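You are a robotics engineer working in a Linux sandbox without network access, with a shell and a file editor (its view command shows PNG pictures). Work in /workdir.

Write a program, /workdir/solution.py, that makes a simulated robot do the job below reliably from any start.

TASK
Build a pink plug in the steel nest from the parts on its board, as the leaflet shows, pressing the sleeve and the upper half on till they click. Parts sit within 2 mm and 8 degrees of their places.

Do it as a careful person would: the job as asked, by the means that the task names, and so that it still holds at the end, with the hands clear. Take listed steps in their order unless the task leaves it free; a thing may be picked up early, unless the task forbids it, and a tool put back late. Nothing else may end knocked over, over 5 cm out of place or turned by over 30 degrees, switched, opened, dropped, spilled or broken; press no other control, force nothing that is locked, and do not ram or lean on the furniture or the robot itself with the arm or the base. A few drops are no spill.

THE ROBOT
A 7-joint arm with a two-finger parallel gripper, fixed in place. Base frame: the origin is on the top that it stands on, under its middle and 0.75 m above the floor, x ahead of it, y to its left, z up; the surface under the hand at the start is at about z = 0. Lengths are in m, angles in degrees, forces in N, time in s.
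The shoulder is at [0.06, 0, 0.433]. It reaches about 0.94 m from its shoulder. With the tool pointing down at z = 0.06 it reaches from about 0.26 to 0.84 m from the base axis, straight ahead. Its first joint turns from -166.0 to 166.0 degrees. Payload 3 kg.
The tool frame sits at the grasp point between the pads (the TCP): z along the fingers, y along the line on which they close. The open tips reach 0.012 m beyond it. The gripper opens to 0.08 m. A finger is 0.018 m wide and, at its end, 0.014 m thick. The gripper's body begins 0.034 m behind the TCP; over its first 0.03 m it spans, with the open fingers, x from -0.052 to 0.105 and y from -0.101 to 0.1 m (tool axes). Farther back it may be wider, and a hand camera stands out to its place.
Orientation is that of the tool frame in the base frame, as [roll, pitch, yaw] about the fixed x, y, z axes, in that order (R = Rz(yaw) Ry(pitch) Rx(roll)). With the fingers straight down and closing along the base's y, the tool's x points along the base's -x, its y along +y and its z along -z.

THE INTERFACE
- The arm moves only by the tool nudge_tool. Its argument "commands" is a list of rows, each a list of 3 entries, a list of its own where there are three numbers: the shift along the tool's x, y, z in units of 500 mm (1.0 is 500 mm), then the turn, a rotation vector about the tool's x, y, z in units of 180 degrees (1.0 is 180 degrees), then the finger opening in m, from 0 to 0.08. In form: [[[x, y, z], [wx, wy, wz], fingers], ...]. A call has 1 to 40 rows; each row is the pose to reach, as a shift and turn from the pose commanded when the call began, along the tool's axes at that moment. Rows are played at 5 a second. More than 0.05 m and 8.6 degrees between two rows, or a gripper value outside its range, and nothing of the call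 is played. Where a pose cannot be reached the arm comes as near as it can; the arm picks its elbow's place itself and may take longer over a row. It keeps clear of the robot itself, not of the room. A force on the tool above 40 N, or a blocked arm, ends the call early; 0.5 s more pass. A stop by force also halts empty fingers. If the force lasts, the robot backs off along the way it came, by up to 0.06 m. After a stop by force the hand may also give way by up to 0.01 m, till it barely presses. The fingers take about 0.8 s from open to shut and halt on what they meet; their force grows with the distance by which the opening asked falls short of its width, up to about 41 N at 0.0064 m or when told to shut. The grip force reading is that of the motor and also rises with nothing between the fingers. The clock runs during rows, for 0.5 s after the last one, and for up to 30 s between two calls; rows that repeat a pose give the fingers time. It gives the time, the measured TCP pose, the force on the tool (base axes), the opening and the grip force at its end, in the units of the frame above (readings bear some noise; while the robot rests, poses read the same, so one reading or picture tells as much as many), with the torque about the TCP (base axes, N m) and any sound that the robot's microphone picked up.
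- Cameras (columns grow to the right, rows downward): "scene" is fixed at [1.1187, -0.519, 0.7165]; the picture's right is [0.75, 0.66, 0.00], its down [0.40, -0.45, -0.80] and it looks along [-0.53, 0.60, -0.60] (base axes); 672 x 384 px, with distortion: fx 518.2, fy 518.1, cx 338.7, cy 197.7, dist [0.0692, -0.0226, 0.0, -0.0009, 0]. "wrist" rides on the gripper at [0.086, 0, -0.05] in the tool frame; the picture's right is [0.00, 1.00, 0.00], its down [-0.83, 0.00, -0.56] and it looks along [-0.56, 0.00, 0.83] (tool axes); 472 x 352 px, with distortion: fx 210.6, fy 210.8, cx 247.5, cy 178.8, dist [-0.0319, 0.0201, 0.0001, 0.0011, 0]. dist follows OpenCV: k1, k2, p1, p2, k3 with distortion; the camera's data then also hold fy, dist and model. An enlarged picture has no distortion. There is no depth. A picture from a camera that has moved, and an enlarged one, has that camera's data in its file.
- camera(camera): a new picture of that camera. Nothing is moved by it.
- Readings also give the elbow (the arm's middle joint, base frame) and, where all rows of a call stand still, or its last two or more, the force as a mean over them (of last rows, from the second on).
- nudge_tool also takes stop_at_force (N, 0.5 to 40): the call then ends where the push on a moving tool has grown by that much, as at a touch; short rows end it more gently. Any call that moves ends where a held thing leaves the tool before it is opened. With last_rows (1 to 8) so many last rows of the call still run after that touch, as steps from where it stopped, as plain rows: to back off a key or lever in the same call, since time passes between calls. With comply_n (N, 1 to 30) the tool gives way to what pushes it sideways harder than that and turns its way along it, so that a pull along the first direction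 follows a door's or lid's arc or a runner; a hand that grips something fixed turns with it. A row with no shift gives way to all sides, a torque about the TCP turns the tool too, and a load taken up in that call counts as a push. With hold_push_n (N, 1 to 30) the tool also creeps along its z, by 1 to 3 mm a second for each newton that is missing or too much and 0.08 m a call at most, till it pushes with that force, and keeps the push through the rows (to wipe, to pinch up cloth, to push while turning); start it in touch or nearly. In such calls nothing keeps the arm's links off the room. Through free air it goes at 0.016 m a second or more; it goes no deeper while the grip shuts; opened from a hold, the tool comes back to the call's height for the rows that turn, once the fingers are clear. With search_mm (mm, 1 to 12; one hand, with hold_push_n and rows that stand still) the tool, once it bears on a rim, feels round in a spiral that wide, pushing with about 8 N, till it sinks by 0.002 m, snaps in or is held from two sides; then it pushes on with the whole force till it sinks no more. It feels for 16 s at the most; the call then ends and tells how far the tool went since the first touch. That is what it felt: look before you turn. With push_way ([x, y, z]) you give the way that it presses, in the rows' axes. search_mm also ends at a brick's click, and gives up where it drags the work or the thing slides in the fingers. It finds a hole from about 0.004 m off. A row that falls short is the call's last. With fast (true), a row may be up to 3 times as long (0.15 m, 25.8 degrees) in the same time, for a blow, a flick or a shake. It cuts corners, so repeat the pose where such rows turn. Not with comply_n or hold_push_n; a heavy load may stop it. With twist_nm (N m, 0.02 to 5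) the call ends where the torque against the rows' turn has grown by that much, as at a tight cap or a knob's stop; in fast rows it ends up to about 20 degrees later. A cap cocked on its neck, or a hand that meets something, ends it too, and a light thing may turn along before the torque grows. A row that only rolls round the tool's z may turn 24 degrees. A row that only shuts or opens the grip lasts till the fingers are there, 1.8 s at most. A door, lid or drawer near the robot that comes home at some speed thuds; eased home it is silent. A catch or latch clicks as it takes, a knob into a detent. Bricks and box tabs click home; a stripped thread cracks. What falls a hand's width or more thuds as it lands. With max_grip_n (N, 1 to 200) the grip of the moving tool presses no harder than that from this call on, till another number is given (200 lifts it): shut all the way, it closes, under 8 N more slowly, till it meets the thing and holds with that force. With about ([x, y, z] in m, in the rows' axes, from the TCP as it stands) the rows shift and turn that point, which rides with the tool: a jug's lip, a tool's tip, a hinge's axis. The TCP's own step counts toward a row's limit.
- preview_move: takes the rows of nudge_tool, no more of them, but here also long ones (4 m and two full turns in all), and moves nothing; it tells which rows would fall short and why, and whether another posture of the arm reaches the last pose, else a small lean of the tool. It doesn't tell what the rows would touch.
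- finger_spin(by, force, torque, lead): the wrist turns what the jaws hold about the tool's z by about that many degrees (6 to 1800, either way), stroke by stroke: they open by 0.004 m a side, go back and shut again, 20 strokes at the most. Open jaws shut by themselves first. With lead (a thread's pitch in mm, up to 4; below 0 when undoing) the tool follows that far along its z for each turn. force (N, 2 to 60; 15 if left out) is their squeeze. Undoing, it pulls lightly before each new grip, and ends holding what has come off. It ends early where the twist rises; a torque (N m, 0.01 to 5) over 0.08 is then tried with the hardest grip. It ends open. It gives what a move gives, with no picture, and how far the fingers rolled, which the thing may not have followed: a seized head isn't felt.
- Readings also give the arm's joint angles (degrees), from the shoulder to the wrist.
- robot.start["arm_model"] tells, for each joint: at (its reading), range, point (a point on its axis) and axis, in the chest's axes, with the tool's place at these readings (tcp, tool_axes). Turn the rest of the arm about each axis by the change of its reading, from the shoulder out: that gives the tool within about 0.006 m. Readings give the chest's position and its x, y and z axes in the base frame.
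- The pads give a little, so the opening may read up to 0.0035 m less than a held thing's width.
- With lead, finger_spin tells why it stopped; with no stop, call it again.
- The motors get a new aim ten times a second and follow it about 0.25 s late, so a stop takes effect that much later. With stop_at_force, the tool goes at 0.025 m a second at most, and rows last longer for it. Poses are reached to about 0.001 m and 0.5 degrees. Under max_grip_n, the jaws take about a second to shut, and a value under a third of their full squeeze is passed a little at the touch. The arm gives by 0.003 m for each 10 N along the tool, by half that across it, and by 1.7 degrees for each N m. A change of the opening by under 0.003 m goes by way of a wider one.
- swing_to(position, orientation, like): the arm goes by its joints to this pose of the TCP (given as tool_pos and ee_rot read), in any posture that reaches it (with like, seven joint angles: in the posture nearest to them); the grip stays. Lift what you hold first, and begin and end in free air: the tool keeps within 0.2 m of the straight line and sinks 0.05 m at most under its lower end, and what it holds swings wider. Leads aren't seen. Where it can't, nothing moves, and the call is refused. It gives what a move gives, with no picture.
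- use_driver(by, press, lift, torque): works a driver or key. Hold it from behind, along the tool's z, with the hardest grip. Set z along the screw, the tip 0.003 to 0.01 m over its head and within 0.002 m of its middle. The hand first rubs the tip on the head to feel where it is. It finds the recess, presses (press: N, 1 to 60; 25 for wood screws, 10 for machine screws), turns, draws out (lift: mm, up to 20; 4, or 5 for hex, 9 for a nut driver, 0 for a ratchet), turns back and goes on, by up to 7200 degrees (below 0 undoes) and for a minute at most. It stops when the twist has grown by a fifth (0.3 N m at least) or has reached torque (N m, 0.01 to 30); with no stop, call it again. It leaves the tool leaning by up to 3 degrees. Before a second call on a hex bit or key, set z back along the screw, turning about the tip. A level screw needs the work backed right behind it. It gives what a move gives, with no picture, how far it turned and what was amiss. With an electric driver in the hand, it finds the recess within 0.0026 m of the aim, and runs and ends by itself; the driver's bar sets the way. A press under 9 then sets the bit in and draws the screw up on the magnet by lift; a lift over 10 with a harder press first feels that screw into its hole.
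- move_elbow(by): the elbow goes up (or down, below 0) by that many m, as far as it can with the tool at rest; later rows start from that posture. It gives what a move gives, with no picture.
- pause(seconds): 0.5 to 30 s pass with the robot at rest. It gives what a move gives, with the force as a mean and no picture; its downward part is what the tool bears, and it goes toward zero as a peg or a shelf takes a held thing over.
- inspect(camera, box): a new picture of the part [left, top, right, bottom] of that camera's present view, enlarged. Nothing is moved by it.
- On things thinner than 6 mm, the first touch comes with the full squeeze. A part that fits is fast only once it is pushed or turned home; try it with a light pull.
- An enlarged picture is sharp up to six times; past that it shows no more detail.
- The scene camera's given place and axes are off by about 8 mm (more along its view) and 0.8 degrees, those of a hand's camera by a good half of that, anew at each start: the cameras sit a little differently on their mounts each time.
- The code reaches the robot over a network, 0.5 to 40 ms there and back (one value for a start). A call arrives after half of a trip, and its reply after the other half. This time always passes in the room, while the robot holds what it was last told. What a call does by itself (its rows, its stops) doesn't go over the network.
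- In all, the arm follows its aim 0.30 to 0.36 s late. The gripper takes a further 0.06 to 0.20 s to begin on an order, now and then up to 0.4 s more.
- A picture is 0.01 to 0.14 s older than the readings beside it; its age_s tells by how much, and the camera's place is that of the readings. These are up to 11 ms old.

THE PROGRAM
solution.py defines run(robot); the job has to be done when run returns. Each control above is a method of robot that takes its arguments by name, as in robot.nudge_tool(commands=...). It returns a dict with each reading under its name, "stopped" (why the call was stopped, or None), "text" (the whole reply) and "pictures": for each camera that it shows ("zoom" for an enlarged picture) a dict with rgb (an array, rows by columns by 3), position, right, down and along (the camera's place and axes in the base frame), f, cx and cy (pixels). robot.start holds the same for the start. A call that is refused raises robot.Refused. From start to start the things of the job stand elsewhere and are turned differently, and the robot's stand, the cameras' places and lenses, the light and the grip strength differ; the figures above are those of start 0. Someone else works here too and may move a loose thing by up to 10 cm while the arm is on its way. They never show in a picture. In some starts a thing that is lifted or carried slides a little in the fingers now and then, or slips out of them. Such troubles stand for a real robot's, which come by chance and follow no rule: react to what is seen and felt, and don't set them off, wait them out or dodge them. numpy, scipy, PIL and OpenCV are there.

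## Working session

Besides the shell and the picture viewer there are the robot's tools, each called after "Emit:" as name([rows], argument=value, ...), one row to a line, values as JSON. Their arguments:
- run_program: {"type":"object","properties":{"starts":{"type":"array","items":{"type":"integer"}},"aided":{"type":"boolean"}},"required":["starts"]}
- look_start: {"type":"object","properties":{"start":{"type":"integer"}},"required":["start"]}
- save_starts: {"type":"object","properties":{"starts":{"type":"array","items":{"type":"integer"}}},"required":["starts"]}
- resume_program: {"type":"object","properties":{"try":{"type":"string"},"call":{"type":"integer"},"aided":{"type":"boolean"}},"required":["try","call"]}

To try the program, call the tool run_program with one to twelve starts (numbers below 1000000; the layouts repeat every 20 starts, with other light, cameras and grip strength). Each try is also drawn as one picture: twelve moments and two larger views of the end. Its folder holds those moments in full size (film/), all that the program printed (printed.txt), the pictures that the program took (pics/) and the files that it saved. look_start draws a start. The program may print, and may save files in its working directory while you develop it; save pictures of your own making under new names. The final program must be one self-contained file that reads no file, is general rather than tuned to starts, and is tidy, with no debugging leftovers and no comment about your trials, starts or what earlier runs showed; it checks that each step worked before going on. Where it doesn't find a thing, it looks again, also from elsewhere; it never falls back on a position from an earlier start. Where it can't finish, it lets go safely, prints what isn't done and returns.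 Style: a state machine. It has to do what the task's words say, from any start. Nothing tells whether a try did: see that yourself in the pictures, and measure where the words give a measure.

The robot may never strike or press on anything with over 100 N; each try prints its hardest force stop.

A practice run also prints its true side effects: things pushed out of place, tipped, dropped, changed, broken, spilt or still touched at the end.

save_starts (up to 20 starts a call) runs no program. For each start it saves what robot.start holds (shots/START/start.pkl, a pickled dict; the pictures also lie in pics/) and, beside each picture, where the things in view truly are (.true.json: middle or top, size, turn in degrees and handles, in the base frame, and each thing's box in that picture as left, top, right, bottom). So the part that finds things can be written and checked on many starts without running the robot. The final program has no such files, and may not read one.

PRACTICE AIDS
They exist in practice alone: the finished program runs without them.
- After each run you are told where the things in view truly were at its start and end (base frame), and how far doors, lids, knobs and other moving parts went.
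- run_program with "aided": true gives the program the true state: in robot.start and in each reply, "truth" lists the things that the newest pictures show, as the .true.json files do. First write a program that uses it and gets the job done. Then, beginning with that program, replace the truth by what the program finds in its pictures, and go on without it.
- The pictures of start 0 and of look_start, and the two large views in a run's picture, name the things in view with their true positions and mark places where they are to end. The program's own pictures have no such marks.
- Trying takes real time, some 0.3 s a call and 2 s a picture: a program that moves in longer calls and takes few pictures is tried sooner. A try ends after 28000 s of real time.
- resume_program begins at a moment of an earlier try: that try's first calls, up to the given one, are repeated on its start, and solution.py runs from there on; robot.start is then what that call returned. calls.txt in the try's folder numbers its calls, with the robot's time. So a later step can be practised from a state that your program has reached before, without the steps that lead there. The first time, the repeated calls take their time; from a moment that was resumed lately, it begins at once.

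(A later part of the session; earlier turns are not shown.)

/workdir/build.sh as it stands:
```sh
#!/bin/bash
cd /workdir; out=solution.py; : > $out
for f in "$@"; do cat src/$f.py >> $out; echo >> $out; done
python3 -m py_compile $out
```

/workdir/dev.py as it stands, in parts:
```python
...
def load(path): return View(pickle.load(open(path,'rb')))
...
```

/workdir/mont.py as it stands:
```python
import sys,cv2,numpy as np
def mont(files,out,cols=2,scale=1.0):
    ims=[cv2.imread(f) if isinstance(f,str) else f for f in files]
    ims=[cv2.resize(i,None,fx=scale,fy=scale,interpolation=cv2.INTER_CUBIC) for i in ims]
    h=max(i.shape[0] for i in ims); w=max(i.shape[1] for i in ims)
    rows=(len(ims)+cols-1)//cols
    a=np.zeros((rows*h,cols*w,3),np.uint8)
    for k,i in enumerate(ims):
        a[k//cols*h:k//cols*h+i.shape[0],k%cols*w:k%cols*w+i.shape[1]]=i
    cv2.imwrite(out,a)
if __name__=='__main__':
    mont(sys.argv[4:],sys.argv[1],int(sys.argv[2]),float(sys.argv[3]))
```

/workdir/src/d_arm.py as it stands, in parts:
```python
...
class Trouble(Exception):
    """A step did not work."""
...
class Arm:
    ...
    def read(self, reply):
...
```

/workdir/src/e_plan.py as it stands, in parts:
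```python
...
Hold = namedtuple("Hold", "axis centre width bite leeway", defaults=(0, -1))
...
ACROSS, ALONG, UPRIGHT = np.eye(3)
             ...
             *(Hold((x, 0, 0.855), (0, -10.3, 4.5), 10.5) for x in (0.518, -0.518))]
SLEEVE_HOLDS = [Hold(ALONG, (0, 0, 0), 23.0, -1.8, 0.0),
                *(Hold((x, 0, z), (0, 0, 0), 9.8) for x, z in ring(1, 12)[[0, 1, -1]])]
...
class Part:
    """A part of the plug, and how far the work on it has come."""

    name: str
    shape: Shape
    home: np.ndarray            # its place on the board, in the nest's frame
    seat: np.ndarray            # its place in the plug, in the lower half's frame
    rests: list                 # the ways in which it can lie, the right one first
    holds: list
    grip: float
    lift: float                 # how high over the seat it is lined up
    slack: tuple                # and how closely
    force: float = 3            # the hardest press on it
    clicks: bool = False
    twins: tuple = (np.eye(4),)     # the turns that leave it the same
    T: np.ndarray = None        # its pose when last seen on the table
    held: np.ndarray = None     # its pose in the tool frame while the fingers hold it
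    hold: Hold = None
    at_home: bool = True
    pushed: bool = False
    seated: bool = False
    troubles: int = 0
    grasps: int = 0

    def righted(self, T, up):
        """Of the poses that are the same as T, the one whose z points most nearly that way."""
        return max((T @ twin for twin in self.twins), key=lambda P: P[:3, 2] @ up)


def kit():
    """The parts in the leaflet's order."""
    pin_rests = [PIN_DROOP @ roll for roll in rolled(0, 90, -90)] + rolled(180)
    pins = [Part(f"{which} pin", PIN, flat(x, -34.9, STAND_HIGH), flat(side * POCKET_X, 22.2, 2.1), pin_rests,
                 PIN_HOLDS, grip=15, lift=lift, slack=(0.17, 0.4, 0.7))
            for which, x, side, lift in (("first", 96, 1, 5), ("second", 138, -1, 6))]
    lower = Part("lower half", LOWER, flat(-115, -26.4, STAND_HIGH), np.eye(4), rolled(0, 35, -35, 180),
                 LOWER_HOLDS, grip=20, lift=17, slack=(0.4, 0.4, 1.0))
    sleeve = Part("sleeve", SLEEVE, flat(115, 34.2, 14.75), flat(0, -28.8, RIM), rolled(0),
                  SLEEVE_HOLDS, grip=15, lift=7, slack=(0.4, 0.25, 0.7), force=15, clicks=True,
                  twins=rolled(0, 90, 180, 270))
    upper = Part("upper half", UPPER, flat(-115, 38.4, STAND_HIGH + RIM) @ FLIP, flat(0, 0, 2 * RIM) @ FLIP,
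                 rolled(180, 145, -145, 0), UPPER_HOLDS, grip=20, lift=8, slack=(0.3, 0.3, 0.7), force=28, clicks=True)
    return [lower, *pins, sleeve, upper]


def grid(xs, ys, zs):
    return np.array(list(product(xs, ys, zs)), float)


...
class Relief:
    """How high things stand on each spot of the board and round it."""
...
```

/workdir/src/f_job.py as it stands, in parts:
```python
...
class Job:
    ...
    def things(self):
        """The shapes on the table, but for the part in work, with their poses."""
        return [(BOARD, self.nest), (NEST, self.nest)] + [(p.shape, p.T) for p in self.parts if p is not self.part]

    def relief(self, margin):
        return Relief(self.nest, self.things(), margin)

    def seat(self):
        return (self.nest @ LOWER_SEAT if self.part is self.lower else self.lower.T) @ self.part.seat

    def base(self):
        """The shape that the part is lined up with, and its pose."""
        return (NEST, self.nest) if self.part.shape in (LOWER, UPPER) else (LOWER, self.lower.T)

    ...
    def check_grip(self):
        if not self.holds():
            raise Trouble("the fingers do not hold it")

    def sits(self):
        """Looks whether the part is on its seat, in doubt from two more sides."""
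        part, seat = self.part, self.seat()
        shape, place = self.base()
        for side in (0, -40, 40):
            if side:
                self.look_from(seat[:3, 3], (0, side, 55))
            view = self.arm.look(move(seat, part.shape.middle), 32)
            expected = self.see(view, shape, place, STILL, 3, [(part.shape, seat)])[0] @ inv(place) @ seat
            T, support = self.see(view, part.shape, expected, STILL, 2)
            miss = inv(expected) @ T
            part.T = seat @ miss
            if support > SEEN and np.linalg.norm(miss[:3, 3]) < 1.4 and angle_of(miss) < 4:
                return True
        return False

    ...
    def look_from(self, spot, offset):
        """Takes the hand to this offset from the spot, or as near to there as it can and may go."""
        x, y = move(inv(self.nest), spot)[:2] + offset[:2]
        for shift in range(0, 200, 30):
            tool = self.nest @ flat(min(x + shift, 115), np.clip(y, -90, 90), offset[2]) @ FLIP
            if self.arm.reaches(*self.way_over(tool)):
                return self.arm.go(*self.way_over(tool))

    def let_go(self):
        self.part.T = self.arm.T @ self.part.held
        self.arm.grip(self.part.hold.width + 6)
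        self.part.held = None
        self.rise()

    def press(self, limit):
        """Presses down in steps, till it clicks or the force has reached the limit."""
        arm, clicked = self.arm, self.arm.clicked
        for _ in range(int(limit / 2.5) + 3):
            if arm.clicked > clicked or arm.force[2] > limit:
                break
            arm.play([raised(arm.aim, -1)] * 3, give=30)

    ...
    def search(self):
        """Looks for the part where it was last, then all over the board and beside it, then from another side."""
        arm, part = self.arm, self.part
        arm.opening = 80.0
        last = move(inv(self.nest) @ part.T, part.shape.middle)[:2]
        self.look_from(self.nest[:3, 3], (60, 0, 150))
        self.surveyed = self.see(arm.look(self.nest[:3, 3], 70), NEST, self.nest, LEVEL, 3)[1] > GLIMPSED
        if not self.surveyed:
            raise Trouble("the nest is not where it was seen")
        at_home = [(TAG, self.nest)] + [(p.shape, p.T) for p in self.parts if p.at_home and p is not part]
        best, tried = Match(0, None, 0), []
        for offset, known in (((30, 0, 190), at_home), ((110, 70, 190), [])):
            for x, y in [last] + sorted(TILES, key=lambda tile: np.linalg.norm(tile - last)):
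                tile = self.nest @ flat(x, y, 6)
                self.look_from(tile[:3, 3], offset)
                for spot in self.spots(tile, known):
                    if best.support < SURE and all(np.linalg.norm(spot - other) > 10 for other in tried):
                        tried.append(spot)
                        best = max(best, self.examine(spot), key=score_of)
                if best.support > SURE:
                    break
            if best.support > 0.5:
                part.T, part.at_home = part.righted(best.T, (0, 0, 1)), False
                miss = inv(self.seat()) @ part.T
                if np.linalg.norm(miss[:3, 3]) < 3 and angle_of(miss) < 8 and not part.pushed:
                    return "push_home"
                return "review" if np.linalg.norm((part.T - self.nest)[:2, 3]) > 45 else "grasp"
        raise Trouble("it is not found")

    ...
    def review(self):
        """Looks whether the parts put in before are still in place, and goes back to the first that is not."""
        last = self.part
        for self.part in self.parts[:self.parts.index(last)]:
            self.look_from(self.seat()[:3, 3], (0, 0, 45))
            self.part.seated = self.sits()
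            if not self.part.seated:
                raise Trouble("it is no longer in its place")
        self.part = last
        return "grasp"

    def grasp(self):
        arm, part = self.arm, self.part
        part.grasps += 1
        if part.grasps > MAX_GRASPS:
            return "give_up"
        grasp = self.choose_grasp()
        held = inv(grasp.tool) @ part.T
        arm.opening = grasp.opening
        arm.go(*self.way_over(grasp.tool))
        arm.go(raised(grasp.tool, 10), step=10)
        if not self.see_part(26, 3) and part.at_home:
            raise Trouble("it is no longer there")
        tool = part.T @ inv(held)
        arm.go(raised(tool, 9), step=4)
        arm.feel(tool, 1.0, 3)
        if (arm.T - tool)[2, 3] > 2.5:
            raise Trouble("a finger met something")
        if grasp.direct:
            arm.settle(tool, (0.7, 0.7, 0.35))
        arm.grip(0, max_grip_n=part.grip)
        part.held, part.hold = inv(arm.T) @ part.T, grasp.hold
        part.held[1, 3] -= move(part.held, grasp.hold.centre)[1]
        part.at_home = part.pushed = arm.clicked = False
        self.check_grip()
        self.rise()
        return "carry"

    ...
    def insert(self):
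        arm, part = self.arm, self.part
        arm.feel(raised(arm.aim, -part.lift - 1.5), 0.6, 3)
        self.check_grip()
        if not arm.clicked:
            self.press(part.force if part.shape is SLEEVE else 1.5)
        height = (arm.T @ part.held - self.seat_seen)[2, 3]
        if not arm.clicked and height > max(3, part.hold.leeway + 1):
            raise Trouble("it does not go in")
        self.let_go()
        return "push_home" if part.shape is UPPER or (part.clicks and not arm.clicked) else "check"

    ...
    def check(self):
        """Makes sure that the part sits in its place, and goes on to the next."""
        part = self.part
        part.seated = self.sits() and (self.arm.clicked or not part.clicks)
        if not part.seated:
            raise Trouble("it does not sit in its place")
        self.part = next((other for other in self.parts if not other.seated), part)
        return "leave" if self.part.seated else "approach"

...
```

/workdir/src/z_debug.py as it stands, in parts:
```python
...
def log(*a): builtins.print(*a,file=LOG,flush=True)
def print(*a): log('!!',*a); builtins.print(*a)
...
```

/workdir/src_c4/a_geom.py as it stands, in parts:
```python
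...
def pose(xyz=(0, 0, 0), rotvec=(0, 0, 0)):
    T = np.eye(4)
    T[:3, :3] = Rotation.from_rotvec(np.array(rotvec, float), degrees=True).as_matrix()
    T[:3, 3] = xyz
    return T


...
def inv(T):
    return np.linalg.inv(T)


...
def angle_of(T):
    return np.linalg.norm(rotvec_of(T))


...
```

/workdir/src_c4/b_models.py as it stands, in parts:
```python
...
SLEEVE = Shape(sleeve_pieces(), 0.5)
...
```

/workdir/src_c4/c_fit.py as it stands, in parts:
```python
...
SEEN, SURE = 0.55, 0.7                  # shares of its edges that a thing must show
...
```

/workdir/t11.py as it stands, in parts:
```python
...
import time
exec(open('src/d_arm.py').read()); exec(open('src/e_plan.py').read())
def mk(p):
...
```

```bash
cd /workdir && for s in 0 4 5 7 8; do echo "== $s"; sed -n '/^align \[sleeve/,$p' runs/025_start$s/log.txt | grep -v "preview\|settle" | cut -c1-150 | awk 'NR<=34' | grep -v "see .* low" | tail -n 26; done | head -130
```

```text
== 0
      call 69 89.2 F [0.5, -0.9, 1.6] z 0.053 gap 0.0222 None stopped in row 16: the force on the tool changed by as much 
      call 71 91.7 F [-0.16, 0.14, 4.88] z 0.0526 gap 0.0222 None 
      call 72 93.0 F [0.31, 0.48, 6.56] z 0.0521 gap 0.0222 None 
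      call 73 94.3 F [-0.22, -1.2, 7.52] z 0.0516 gap 0.0224 None 
      call 74 95.6 F [0.78, -0.86, 9.67] z 0.0514 gap 0.0225 None 
      call 75 96.9 F [-1.85, 0.95, 13.26] z 0.0513 gap 0.0225 None 
      call 76 98.2 F [-1.4, 0.49, 13.44] z 0.0513 gap 0.0225 None 
      call 77 99.4 F [-1.62, -0.58, 16.23] z 0.0512 gap 0.0225 None 
    let go at [  1.71 -30.3   27.96   0.48 -15.43  -0.25] vs seat [ 1.56  0.25 -2.53  0.45 -0.43  0.07] [-1.62 -0.58 16.23] False
      call 78 100.9 F [-0.5, -4.6, 15.73] z 0.051 gap 0.0278 None 
push_home [sleeve] call 80 t 103.7 cpu 6
      call 84 110.8 F [0.4, 0.3, 0.9] z 0.057 gap 0.0 None stopped in row 5: the force on the tool changed by as much a
      call 86 113.4 F [-1.62, 0.06, 6.17] z 0.057 gap 0.0 None 
      call 87 114.7 F [-2.54, 0.52, 8.85] z 0.0569 gap 0.0 None 
      call 88 116.0 F [-3.58, 0.68, 11.34] z 0.0569 gap 0.0 None 
      call 89 117.3 F [-4.31, 0.46, 14.06] z 0.0569 gap 0.0 None 
      call 90 118.6 F [-5.28, 0.34, 17.0] z 0.0569 gap 0.0 None 
check [sleeve] call 93 t 123.0 cpu 6
    see 22 slv [  2.08 -30.02  29.78   0.05   0.03  -3.  ] 0.86
!! sleeve, check: it does not sit in its place
recover [sleeve] call 94 t 123.0 cpu 7
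approach [sleeve] call 96 t 126.1 cpu 7
search [sleeve] call 96 t 126.1 cpu 7
    see 23 nest [ 0.75  0.09 -0.18 -0.02  0.14  0.08] 0.77
    examine [  9. -28.   6.] -> [  2.79 -29.73  29.34   3.69  -1.61   0.49] tilt 4 386 0.85
grasp [sleeve] call 111 t 137.3 cpu 9
== 4
align [sleeve] call 66 t 83.7 cpu 6
    held 15 [ 0.14 -0.   -0.04  0.08 -0.05  0.35] 0.95 bite -1.56 gap 22.4 vs seat [ 0.32  0.31  6.58  0.13 -0.11  0.56]
    held 17 [ 0.03  0.   -0.03  0.19 -0.1   0.13] 0.92 bite -1.63 gap 22.4 vs seat [-0.42 -0.3   6.63  0.32 -0.24 -0.08]
    held 19 [ 0.03  0.   -0.02  0.03 -0.    0.13] 0.94 bite -1.66 gap 22.4 vs seat [0.24 0.14 6.5  0.01 0.14 0.06]
    held 21 [ 0.04  0.01 -0.02  0.01  0.03  0.08] 0.92 bite -1.68 gap 22.4 vs seat [0.07 0.04 7.33 0.01 0.16 0.08]
    held 23 [ 0.03  0.   -0.03  0.04 -0.    0.01] 0.93 bite -1.71 gap 22.4 vs seat [ 0.04 -0.22  7.15 -0.28 -0.2   0.1 ]
tool tilt 1.8973353831334225
    let go at [  0.33 -30.87  31.53  -0.33  -0.31  -0.26] vs seat [ 0.09 -0.28  1.86 -0.4  -0.28  0.03] [ 0.18 -0.02 -0.17] False
    see 26 slv [  1.09 -30.69  29.96   0.07   0.08  -5.04] 0.74
    see 28 slv [  1.39 -30.21  30.03   0.05   0.08  -5.8 ] 0.66
    see 30 slv [  1.61 -30.49  29.99   0.07   0.03  -5.99] 0.67
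push_home [sleeve] call 90 t 107.4 cpu 8
      call 94 115.0 F [0.2, 0.4, 1.6] z 0.0569 gap 0.0001 None stopped in row 8: the force on the tool changed by as much a
      call 95 116.3 F [-0.25, -0.06, 2.33] z 0.0567 gap 0.0001 snap 
check [sleeve] call 98 t 120.7 cpu 8
    see 32 slv [  0.6  -31.14  29.97   0.03   0.04   2.13] 0.97
leave [sleeve] call 99 t 120.7 cpu 8
!! clicked True
    examine [  0. -30.  30.] -> [  0.59 -30.92  30.07   0.29  -0.12   2.12] tilt 0 374 0.84
!! [  0.59 -30.92  30.07   0.29  -0.12   2.12] 0.839554682383759
== 5
align [sleeve] call 57 t 72.0 cpu 5
    held 13 [ 0.35  0.07 -0.08  0.29 -0.05  0.33] 0.88 bite -2.08 gap 22.7 vs seat [-0.15  1.13  7.06  0.27 -0.35  0.42]
    held 15 [ 0.17 -0.01 -0.13  0.04 -0.16 -0.13] 0.92 bite -2.22 gap 22.7 vs seat [-0.08 -0.37  6.95 -0.07 -0.18 -0.09]
    held 17 [ 0.15  0.02 -0.1   0.01 -0.16 -0.15] 0.9 bite -2.32 gap 22.7 vs seat [ 0.01 -0.18  6.98 -0.06 -0.34 -0.11]
tool tilt 1.0049870569248336
    let go at [  0.36 -30.43  32.95  -0.3   -0.32  -0.41] vs seat [-0.06 -0.24  3.   -0.16 -0.32 -0.05] [ 0.38 -0.24  0.24] False
    see 20 slv [  0.99 -30.53  29.94  -0.18  -0.05  -9.76] 0.66
    see 22 slv [  1.03 -28.97  29.97  -0.05  -0.06  -9.17] 0.59
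    see 24 slv [  0.83 -30.49  29.8   -0.17  -0.07  -9.39] 0.53
push_home [sleeve] call 78 t 94.2 cpu 7
      call 82 102.1 F [0.3, 0.0, 1.5] z 0.0571 gap 0.0001 None stopped in row 9: the force on the tool changed by as much a
      call 83 103.4 F [-0.12, 0.06, 2.25] z 0.0569 gap 0.0001 snap 
check [sleeve] call 86 t 107.9 cpu 7
    see 26 slv [  0.17 -30.56  29.95  -0.16  -0.06  -2.83] 0.9
leave [sleeve] call 87 t 107.9 cpu 7
!! clicked True
    examine [ -0. -30.  30.] -> [ -0.12 -30.29  30.01   4.08 178.46   0.26] tilt 178 358 0.84
!! [ -0.12 -30.29  30.01   0.17  -1.49  -2.62] 0.837874659400545
== 7
align [sleeve] call 62 t 77.0 cpu 5
    held 15 [-0.08  0.    0.03  0.01  0.02 -0.03] 0.89 bite -1.01 gap 22.1 vs seat [-0.48 -0.19  6.68 -0.23 -0.17  0.03]
    held 17 [ 0.   -0.02 -0.01 -0.09  0.06  0.01] 0.88 bite -1.0 gap 22.1 vs seat [ 0.69 -0.18  6.42 -0.31 -0.11  0.06]
    held 19 [-0.01 -0.    0.03  0.17 -0.04  0.05] 0.91 bite -1.01 gap 22.1 vs seat [-0.15  0.1   7.57  0.11  0.29  0.02]
tool tilt 12.7139327017975
insert [sleeve] call 69 t 83.0 cpu 6
      call 70 86.6 F [-0.4, 0.1, 1.1] z 0.0529 gap 0.0221 None stopped in row 15: the force on the tool changed by as much 
      call 72 89.0 F [-0.92, -0.26, 5.0] z 0.0527 gap 0.0221 None 
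      call 73 90.3 F [-1.57, -0.24, 8.1] z 0.0526 gap 0.0221 None 
      call 74 91.5 F [-2.15, -0.18, 10.47] z 0.0524 gap 0.0221 snap 
    let go at [  0.44 -30.93  30.44   0.42   0.25   0.14] vs seat [-0.36 -0.4   0.81  0.38  0.22 -0.  ] [-2.15 -0.18 10.47] True
      call 75 93.0 F [-1.8, -2.59, 11.2] z 0.0524 gap 0.0291 pop 
push_home [sleeve] call 77 t 95.6 cpu 6
      call 81 103.1 F [0.1, -0.1, 0.6] z 0.0568 gap 0.0 snap stopped in row 10: the force on the tool changed by as much 
      call 82 104.3 F [-1.15, -0.02, 2.75] z 0.0568 gap 0.0 None 
      call 83 105.6 F [-1.66, 0.3, 5.69] z 0.0568 gap 0.0 None 
      call 84 106.8 F [-2.4, -0.17, 8.75] z 0.0568 gap 0.0 None 
      call 85 108.0 F [-3.49, -0.02, 11.2] z 0.0567 gap 0.0 None 
check [sleeve] call 88 t 112.4 cpu 6
    see 22 slv [  1.62 -30.26  29.92  -0.03  -0.02   3.46] 0.95
leave [sleeve] call 89 t 112.4 cpu 6
!! clicked True
    examine [  0. -30.  30.] -> [  1.3  -30.29  29.79   0.52  -0.07   4.08] tilt 1 391 0.87
!! [  1.3  -30.29  29.79   0.52  -0.07   4.08] 0.866006600660066
== 8
align [sleeve] call 57 t 72.1 cpu 5
    held 13 [ 0.14 -0.02  0.05 -0.05 -0.   -0.21] 0.97 bite -1.75 gap 22.2 vs seat [ 0.35 -0.02  7.21 -0.1  -0.02  0.01]
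tool tilt 0.42426309941882245
    let go at [  0.44 -30.53  34.99  -0.12   0.13   0.12] vs seat [-0.31  0.08  5.23 -0.1   0.12  0.01] [-0.2  0.   0.1] False
    see 16 slv [  1.91 -30.56  29.85  -0.09   0.04  -5.53] 0.66
    see 18 slv [  1.83 -30.01  30.04   0.03   0.02  -5.75] 0.67
    see 20 slv [  1.62 -30.68  29.76  -0.06   0.03  -5.79] 0.6
push_home [sleeve] call 70 t 85.2 cpu 6
      call 74 93.2 F [0.0, 0.5, 0.2] z 0.057 gap 0.0 snap stopped in row 9: the force on the tool changed by as much a
      call 75 94.5 F [-0.54, 0.15, 3.04] z 0.057 gap 0.0 None 
      call 76 95.8 F [-1.91, -0.07, 5.67] z 0.0569 gap 0.0 None 
      call 77 97.2 F [-2.54, -0.39, 8.58] z 0.0569 gap 0.0 None 
      call 78 98.5 F [-3.56, -0.63, 11.51] z 0.0569 gap 0.0 None 
check [sleeve] call 81 t 103.0 cpu 7
    see 22 slv [  1.14 -30.93  29.87  -0.05   0.03   1.72] 0.94
leave [sleeve] call 82 t 103.0 cpu 7
!! clicked True
    examine [  0. -30.  30.] -> [  1.18 -30.88  29.87   0.18  -0.2    1.63] tilt 0 392 0.85
!! [  1.18 -30.88  29.87   0.18  -0.2    1.63] 0.8545688545688546
```

```bash
cd /workdir && sed -n '/^align \[sleeve/,$p' runs/025_start0/log.txt | grep -v "preview\|settle" | cut -c1-150 | sed -n '1,9p;35,60p'; grep -h -A7 "^insert \[sleeve" runs/0[12]*/log.txt | grep snap | awk '{print $5,$6,$7}' | tr '\n' ' '; cd runs/025_start0; ls o0*jpg | tail -12 | tr '\n' ' '; python3 ../../mont.py /workdir/v.png 3 0.75 o019* o021* o022* o024* o025* o026*
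```

```text
align [sleeve] call 62 t 79.0 cpu 6
    held 17 [ 0.03 -0.   -0.13  0.39  0.09 -0.  ] 0.95 bite -2.36 gap 22.2 vs seat [1.09 0.53 5.9  0.36 0.16 0.26]
    see 18 low [-0.78 -1.75 22.12  0.09 -0.   -0.28] 0.67
    held 19 [ 0.1   0.03 -0.13  0.31  0.05  0.17] 0.97 bite -2.52 gap 22.2 vs seat [ 2.6   0.18  6.47  0.18 -0.11  0.09]
    see 20 low [-0.26 -1.73 22.13  0.09 -0.   -0.37] 0.66
tool tilt 1.3341606182694168
insert [sleeve] call 68 t 85.2 cpu 6
      call 69 89.2 F [0.5, -0.9, 1.6] z 0.053 gap 0.0222 None stopped in row 16: the force on the tool changed by as much 
      call 71 91.7 F [-0.16, 0.14, 4.88] z 0.0526 gap 0.0222 None 
    grasp 1.8 axis [0. 1. 0.] 23.0 direct True open 33.0 [  0.39 -30.64  43.15   3.72  -9.88   0.22]
    see 24 slv [  2.56 -29.78  29.65   4.07  -1.31   0.97] 0.95
      call 119 154.7 F [-2.27, -1.67, 0.71] z 0.0528 gap 0.0226 snap 
      call 120 156.2 F [-2.35, -1.54, -1.16] z 0.0602 gap 0.0226 None 
carry [sleeve] call 121 t 157.4 cpu 9
    held 25 [-0.29 -0.08  0.06 -2.    0.4   1.54] 0.92 bite -2.44 gap 22.6 vs seat 
    see 26 low [-5.65 -6.47 22.17  0.13 -0.04  2.87] 0.19
    see 27 nest [ 0.68  0.03  0.26 -0.03  0.    0.13] 0.79
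!! sleeve, carry: its seat is not seen
recover [sleeve] call 125 t 159.3 cpu 10
give_up [sleeve] call 125 t 159.3 cpu 10
!! Not in place: sleeve
      call 128 168.8 F [0.2, -0.2, -0.5] z 0.037 gap 0.0226 None stopped in row 25: the force on the tool changed by as much 
    let go at [-72.44 -52.06  14.03   0.25   0.11   0.18] vs seat [-73.53 -22.01   3.2    0.23  15.11   0.52] [ 0.2 -0.2 -0.5] False
leave [sleeve] call 131 t 173.1 cpu 11
!! clicked False
    examine [ -0. -30.  30.] -> [ -5.46 -25.47  29.97   1.56  15.69  81.33] tilt 14 24 0.38
!! [ -5.46 -25.47  29.97   1.56  15.69  81.33] 0.38375350140056025
[0.2, -0.3, 0.9] [0.5, 0.1, 1.3] [-0.6, -0.5, -0.6] [-2.15, -0.18, 10.47] o016_low.jpg o017_held.jpg o018_low.jpg o019_held.jpg o020_low.jpg o021_low.jpg o022_slv.jpg o023_nest.jpg o024_slv.jpg o025_held.jpg o026_low.jpg o027_nest.jpg 
```

View /workdir/v.png

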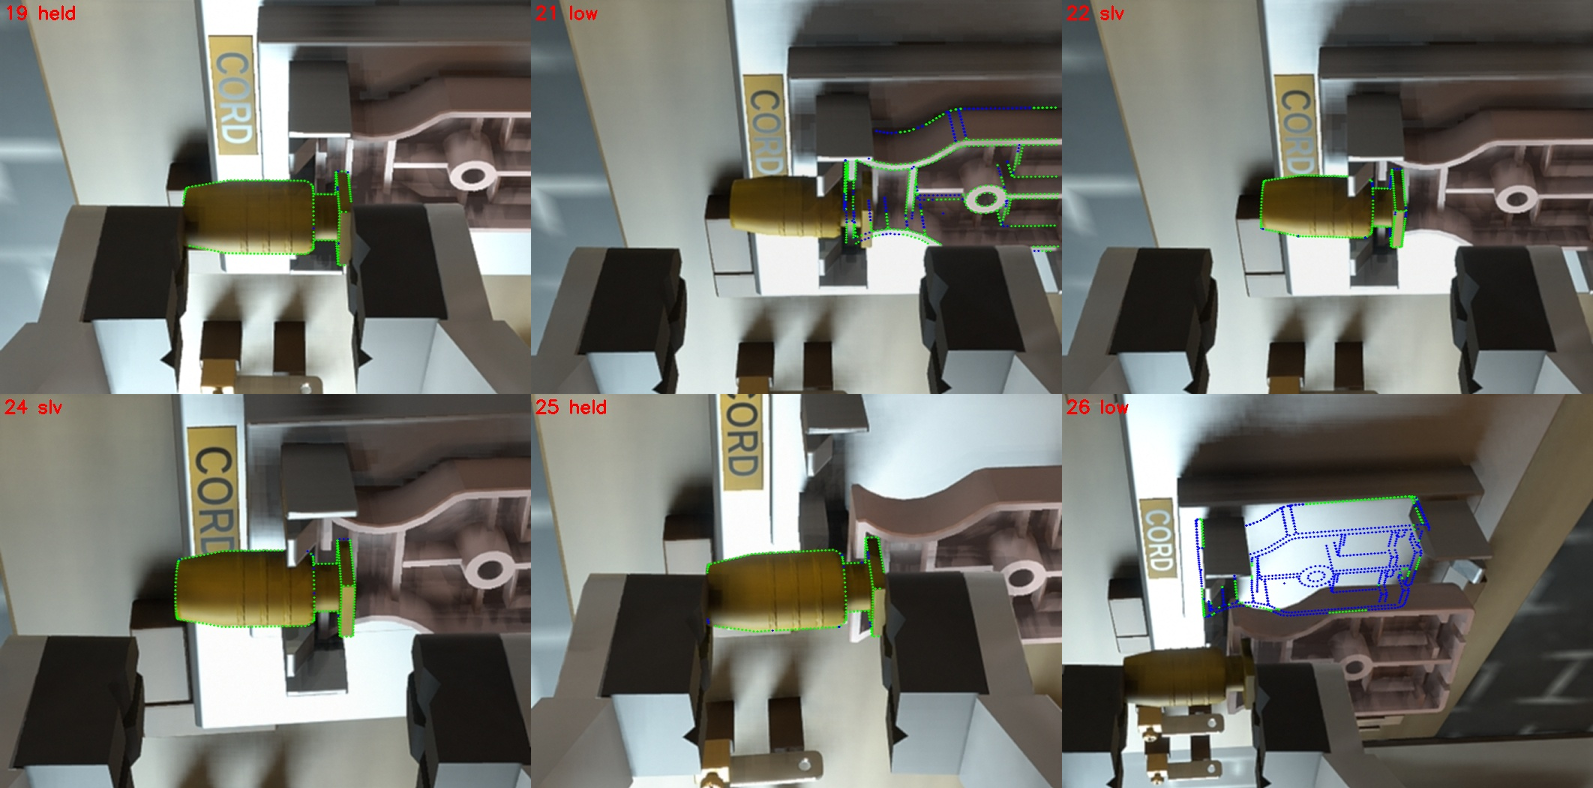

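```bash
cd /workdir && for f in runs/01[5-9]*/log.txt runs/024_start33/log.txt; do sed -n '/^insert \[upper/,/^check/p' $f | grep -v "let go" | awk '/call [0-9]+ [0-9.]+ F/{printf "%s/%s%s ", $7,$9,($12=="None"?"":"*"$12)} /^push_home/{printf "| "} END{print ""}'; done | grep . ; grep -h "heard" -r runs/024_start33/calls.txt | head -3; python3 - <<'E'
import pickle
d=pickle.load(open('/workdir/shots/0/start.pkl','rb')); print(d.keys())
E
```

```text
0.3]/0.0537*snap 5.52]/0.0595 7.14]/0.0595 7.24]/0.0595 7.72]/0.0595 8.57]/0.0594 8.63]/0.0595 8.01]/0.0595 9.02]/0.0595 8.37]/0.0595 8.79]/0.0595 8.31]/0.0595 8.09]/0.0595 8.05]/0.0595 8.72]/0.0595 
-0.3]/0.0534*snap 5.77]/0.0592 8.58]/0.0591 8.67]/0.0591 8.2]/0.0592 9.24]/0.0592 8.54]/0.0592 8.95]/0.0592 8.75]/0.0592 8.0]/0.0592 8.93]/0.0592 8.93]/0.0592 8.84]/0.0592 8.44]/0.0592 8.13]/0.0592 
0.6]/0.0533*snap | 3.04]/0.0591 2.61]/0.0591 6.11]/0.059 8.73]/0.0589 11.64]/0.0589 
dict_keys(['stopped', 'text', 't', 'tool_pos', 'ee_rot', 'ft_force', 'moment', 'finger_gap', 'gripper_force', 'joint angles', 'elbow', 'chest position', 'chest axes', 'pictures', 'arm_model'])
```

```bash
cd /workdir && python3 - <<'E'
def sub(path, old, new):
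    s=open(path).read()
    assert s.count(old)==1, (path, old, s.count(old))
    open(path,'w').write(s.replace(old,new))
p='src/f_job.py'
sub(p,'''    def base(self):''','''    def near_seat(self, distance, angle):
        miss = inv(self.seat()) @ self.part.T
        return np.linalg.norm(miss[:3, 3]) < distance and angle_of(miss) < angle

    def turn_to(self, part):
        """Makes this the part in work. Each part keeps what was last heard of it."""
        self.part.clicked = self.arm.clicked
        self.part, self.arm.clicked = part, part.clicked

    def base(self):''')
sub(p,'''            miss = inv(expected) @ T
            part.T = seat @ miss
            if support > SEEN and np.linalg.norm(miss[:3, 3]) < 1.4 and angle_of(miss) < 4:
''','''            part.T = seat @ inv(expected) @ T
            if support > SEEN and self.near_seat(*part.play):
''')
sub(p,'''                miss = inv(self.seat()) @ part.T
                if np.linalg.norm(miss[:3, 3]) < 3 and angle_of(miss) < 8 and not part.pushed:
''','''                if self.near_seat(3.5, 15) and not part.pushed:
''')
sub(p,'''        for self.part in self.parts[:self.parts.index(last)]:
            self.look_from(self.seat()[:3, 3], (0, 0, 45))
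            self.part.seated = self.sits()
            if not self.part.seated:
                raise Trouble("it is no longer in its place")
        self.part = last
''','''        for part in self.parts[:self.parts.index(last)]:
            self.turn_to(part)
            self.look_from(self.seat()[:3, 3], (0, 0, 45))
            part.seated = self.sits()
            if not part.seated:
                raise Trouble("it is no longer in its place")
        self.turn_to(last)
''')
sub(p,'''        part.at_home = part.pushed = arm.clicked = False
        self.check_grip()
''','''        part.at_home = part.pushed = False
        self.check_grip()
        arm.clicked &= part.clicks and self.near_seat(5, 25)
        if arm.clicked:
            self.let_go()
            return "check"
''')
sub(p,'''            self.press(part.force if part.shape is SLEEVE else 1.5)
''','''            self.press(1.5)
''')
sub(p,'''height > max(3, part.hold.leeway + 1):''','''height > part.hold.leeway + 1:''')
sub(p,'''        self.part = next((other for other in self.parts if not other.seated), part)
''','''        self.turn_to(next((other for other in self.parts if not other.seated), part))
''')
p='src/e_plan.py'
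sub(p,"Hold(ALONG, (0, 0, 0), 23.0, -1.8, 0.0)","Hold(ALONG, (0, 0, 0), 23.0, -1.8, 2.0)")
sub(p,'''    clicks: bool = False
''','''    clicks: bool = False
    play: tuple = (1.4, 4)      # how far off its seat, and how much turned, it still sits in it
''')
sub(p,'''    pushed: bool = False
''','''    pushed: bool = False
    clicked: bool = False
''')
sub(p,"force=15, clicks=True,\n","force=15, clicks=True, play=(2.5, 8),\n")
E
./build.sh a_geom b_models c_fit d_arm e_plan f_job z_debug; sed -n '/def grasp(self)/,/def carry/p' src/f_job.py
```

```text
    def grasp(self):
        arm, part = self.arm, self.part
        part.grasps += 1
        if part.grasps > MAX_GRASPS:
            return "give_up"
        grasp = self.choose_grasp()
        held = inv(grasp.tool) @ part.T
        arm.opening = grasp.opening
        arm.go(*self.way_over(grasp.tool))
        arm.go(raised(grasp.tool, 10), step=10)
        if not self.see_part(26, 3) and part.at_home:
            raise Trouble("it is no longer there")
        tool = part.T @ inv(held)
        arm.go(raised(tool, 9), step=4)
        arm.feel(tool, 1.0, 3)
        if (arm.T - tool)[2, 3] > 2.5:
            raise Trouble("a finger met something")
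        if grasp.direct:
            arm.settle(tool, (0.7, 0.7, 0.35))
        arm.grip(0, max_grip_n=part.grip)
        part.held, part.hold = inv(arm.T) @ part.T, grasp.hold
        part.held[1, 3] -= move(part.held, grasp.hold.centre)[1]
        part.at_home = part.pushed = False
        self.check_grip()
        arm.clicked &= part.clicks and self.near_seat(5, 25)
        if arm.clicked:
            self.let_go()
            return "check"
        self.rise()
        return "carry"

    def carry(self):
```

```bash
cd /workdir && python3 - <<'E'
def sub(path, old, new):
    s=open(path).read()
    assert s.count(old)==1, (path, old, s.count(old))
    open(path,'w').write(s.replace(old,new))
p='src/f_job.py'
sub(p,'''        return Relief(self.nest, self.things(), margin)
''','''        """How high the things stand. Parts that have not been measured yet count as larger."""
        unsure = [(p.shape, pose(shift) @ p.T) for p in self.parts if p.at_home and p is not self.part
                  for shift in grid((-3, 3), (-3, 3), [0])]
        return Relief(self.nest, self.things() + unsure, margin)
''')
E
./build.sh a_geom b_models c_fit d_arm e_plan f_job z_debug
cat > summ.py <<'E'
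import sys,re,glob
for d in sorted(glob.glob(f'runs/{sys.argv[1]}_start*'),key=lambda d:int(d.split('start')[1])):
    L=open(d+'/log.txt').read().split('\n')
    slides=[]
    for l in L:
        m=re.match(r'\s+held \d+ \[([^\]]*)\]',l)
        if m:
            v=[float(x) for x in m[1].split()]
            if max(map(abs,v[:3]))>1.5 or max(map(abs,v[3:]))>4: slides.append([round(x) for x in v])
    sup={}
    for l in L:
        m=re.match(r'\s+(see \d+ (\w+) \[[^\]]*\]|held \d+ \[[^\]]*\]) ([\d.]+)',l)
        if m: k=m[2] or 'held'; sup[k]=min(sup.get(k,1),float(m[3]))
    st=[l.split()[0] for l in L if re.match(r'[a-z_]+ \[',l)]
    print(d.split('start')[1],'|',[l for l in L if re.match(r'[a-z_]+ \[',l)][-1],'| short',sum('SHORT' in l for l in L),'snap',sum(' snap' in l for l in L),'pop',sum(' pop' in l for l in L),'search',st.count('search'),'set_down',st.count('set_down'),sup,'slides',slides)
E
```

```text
(no output)
```

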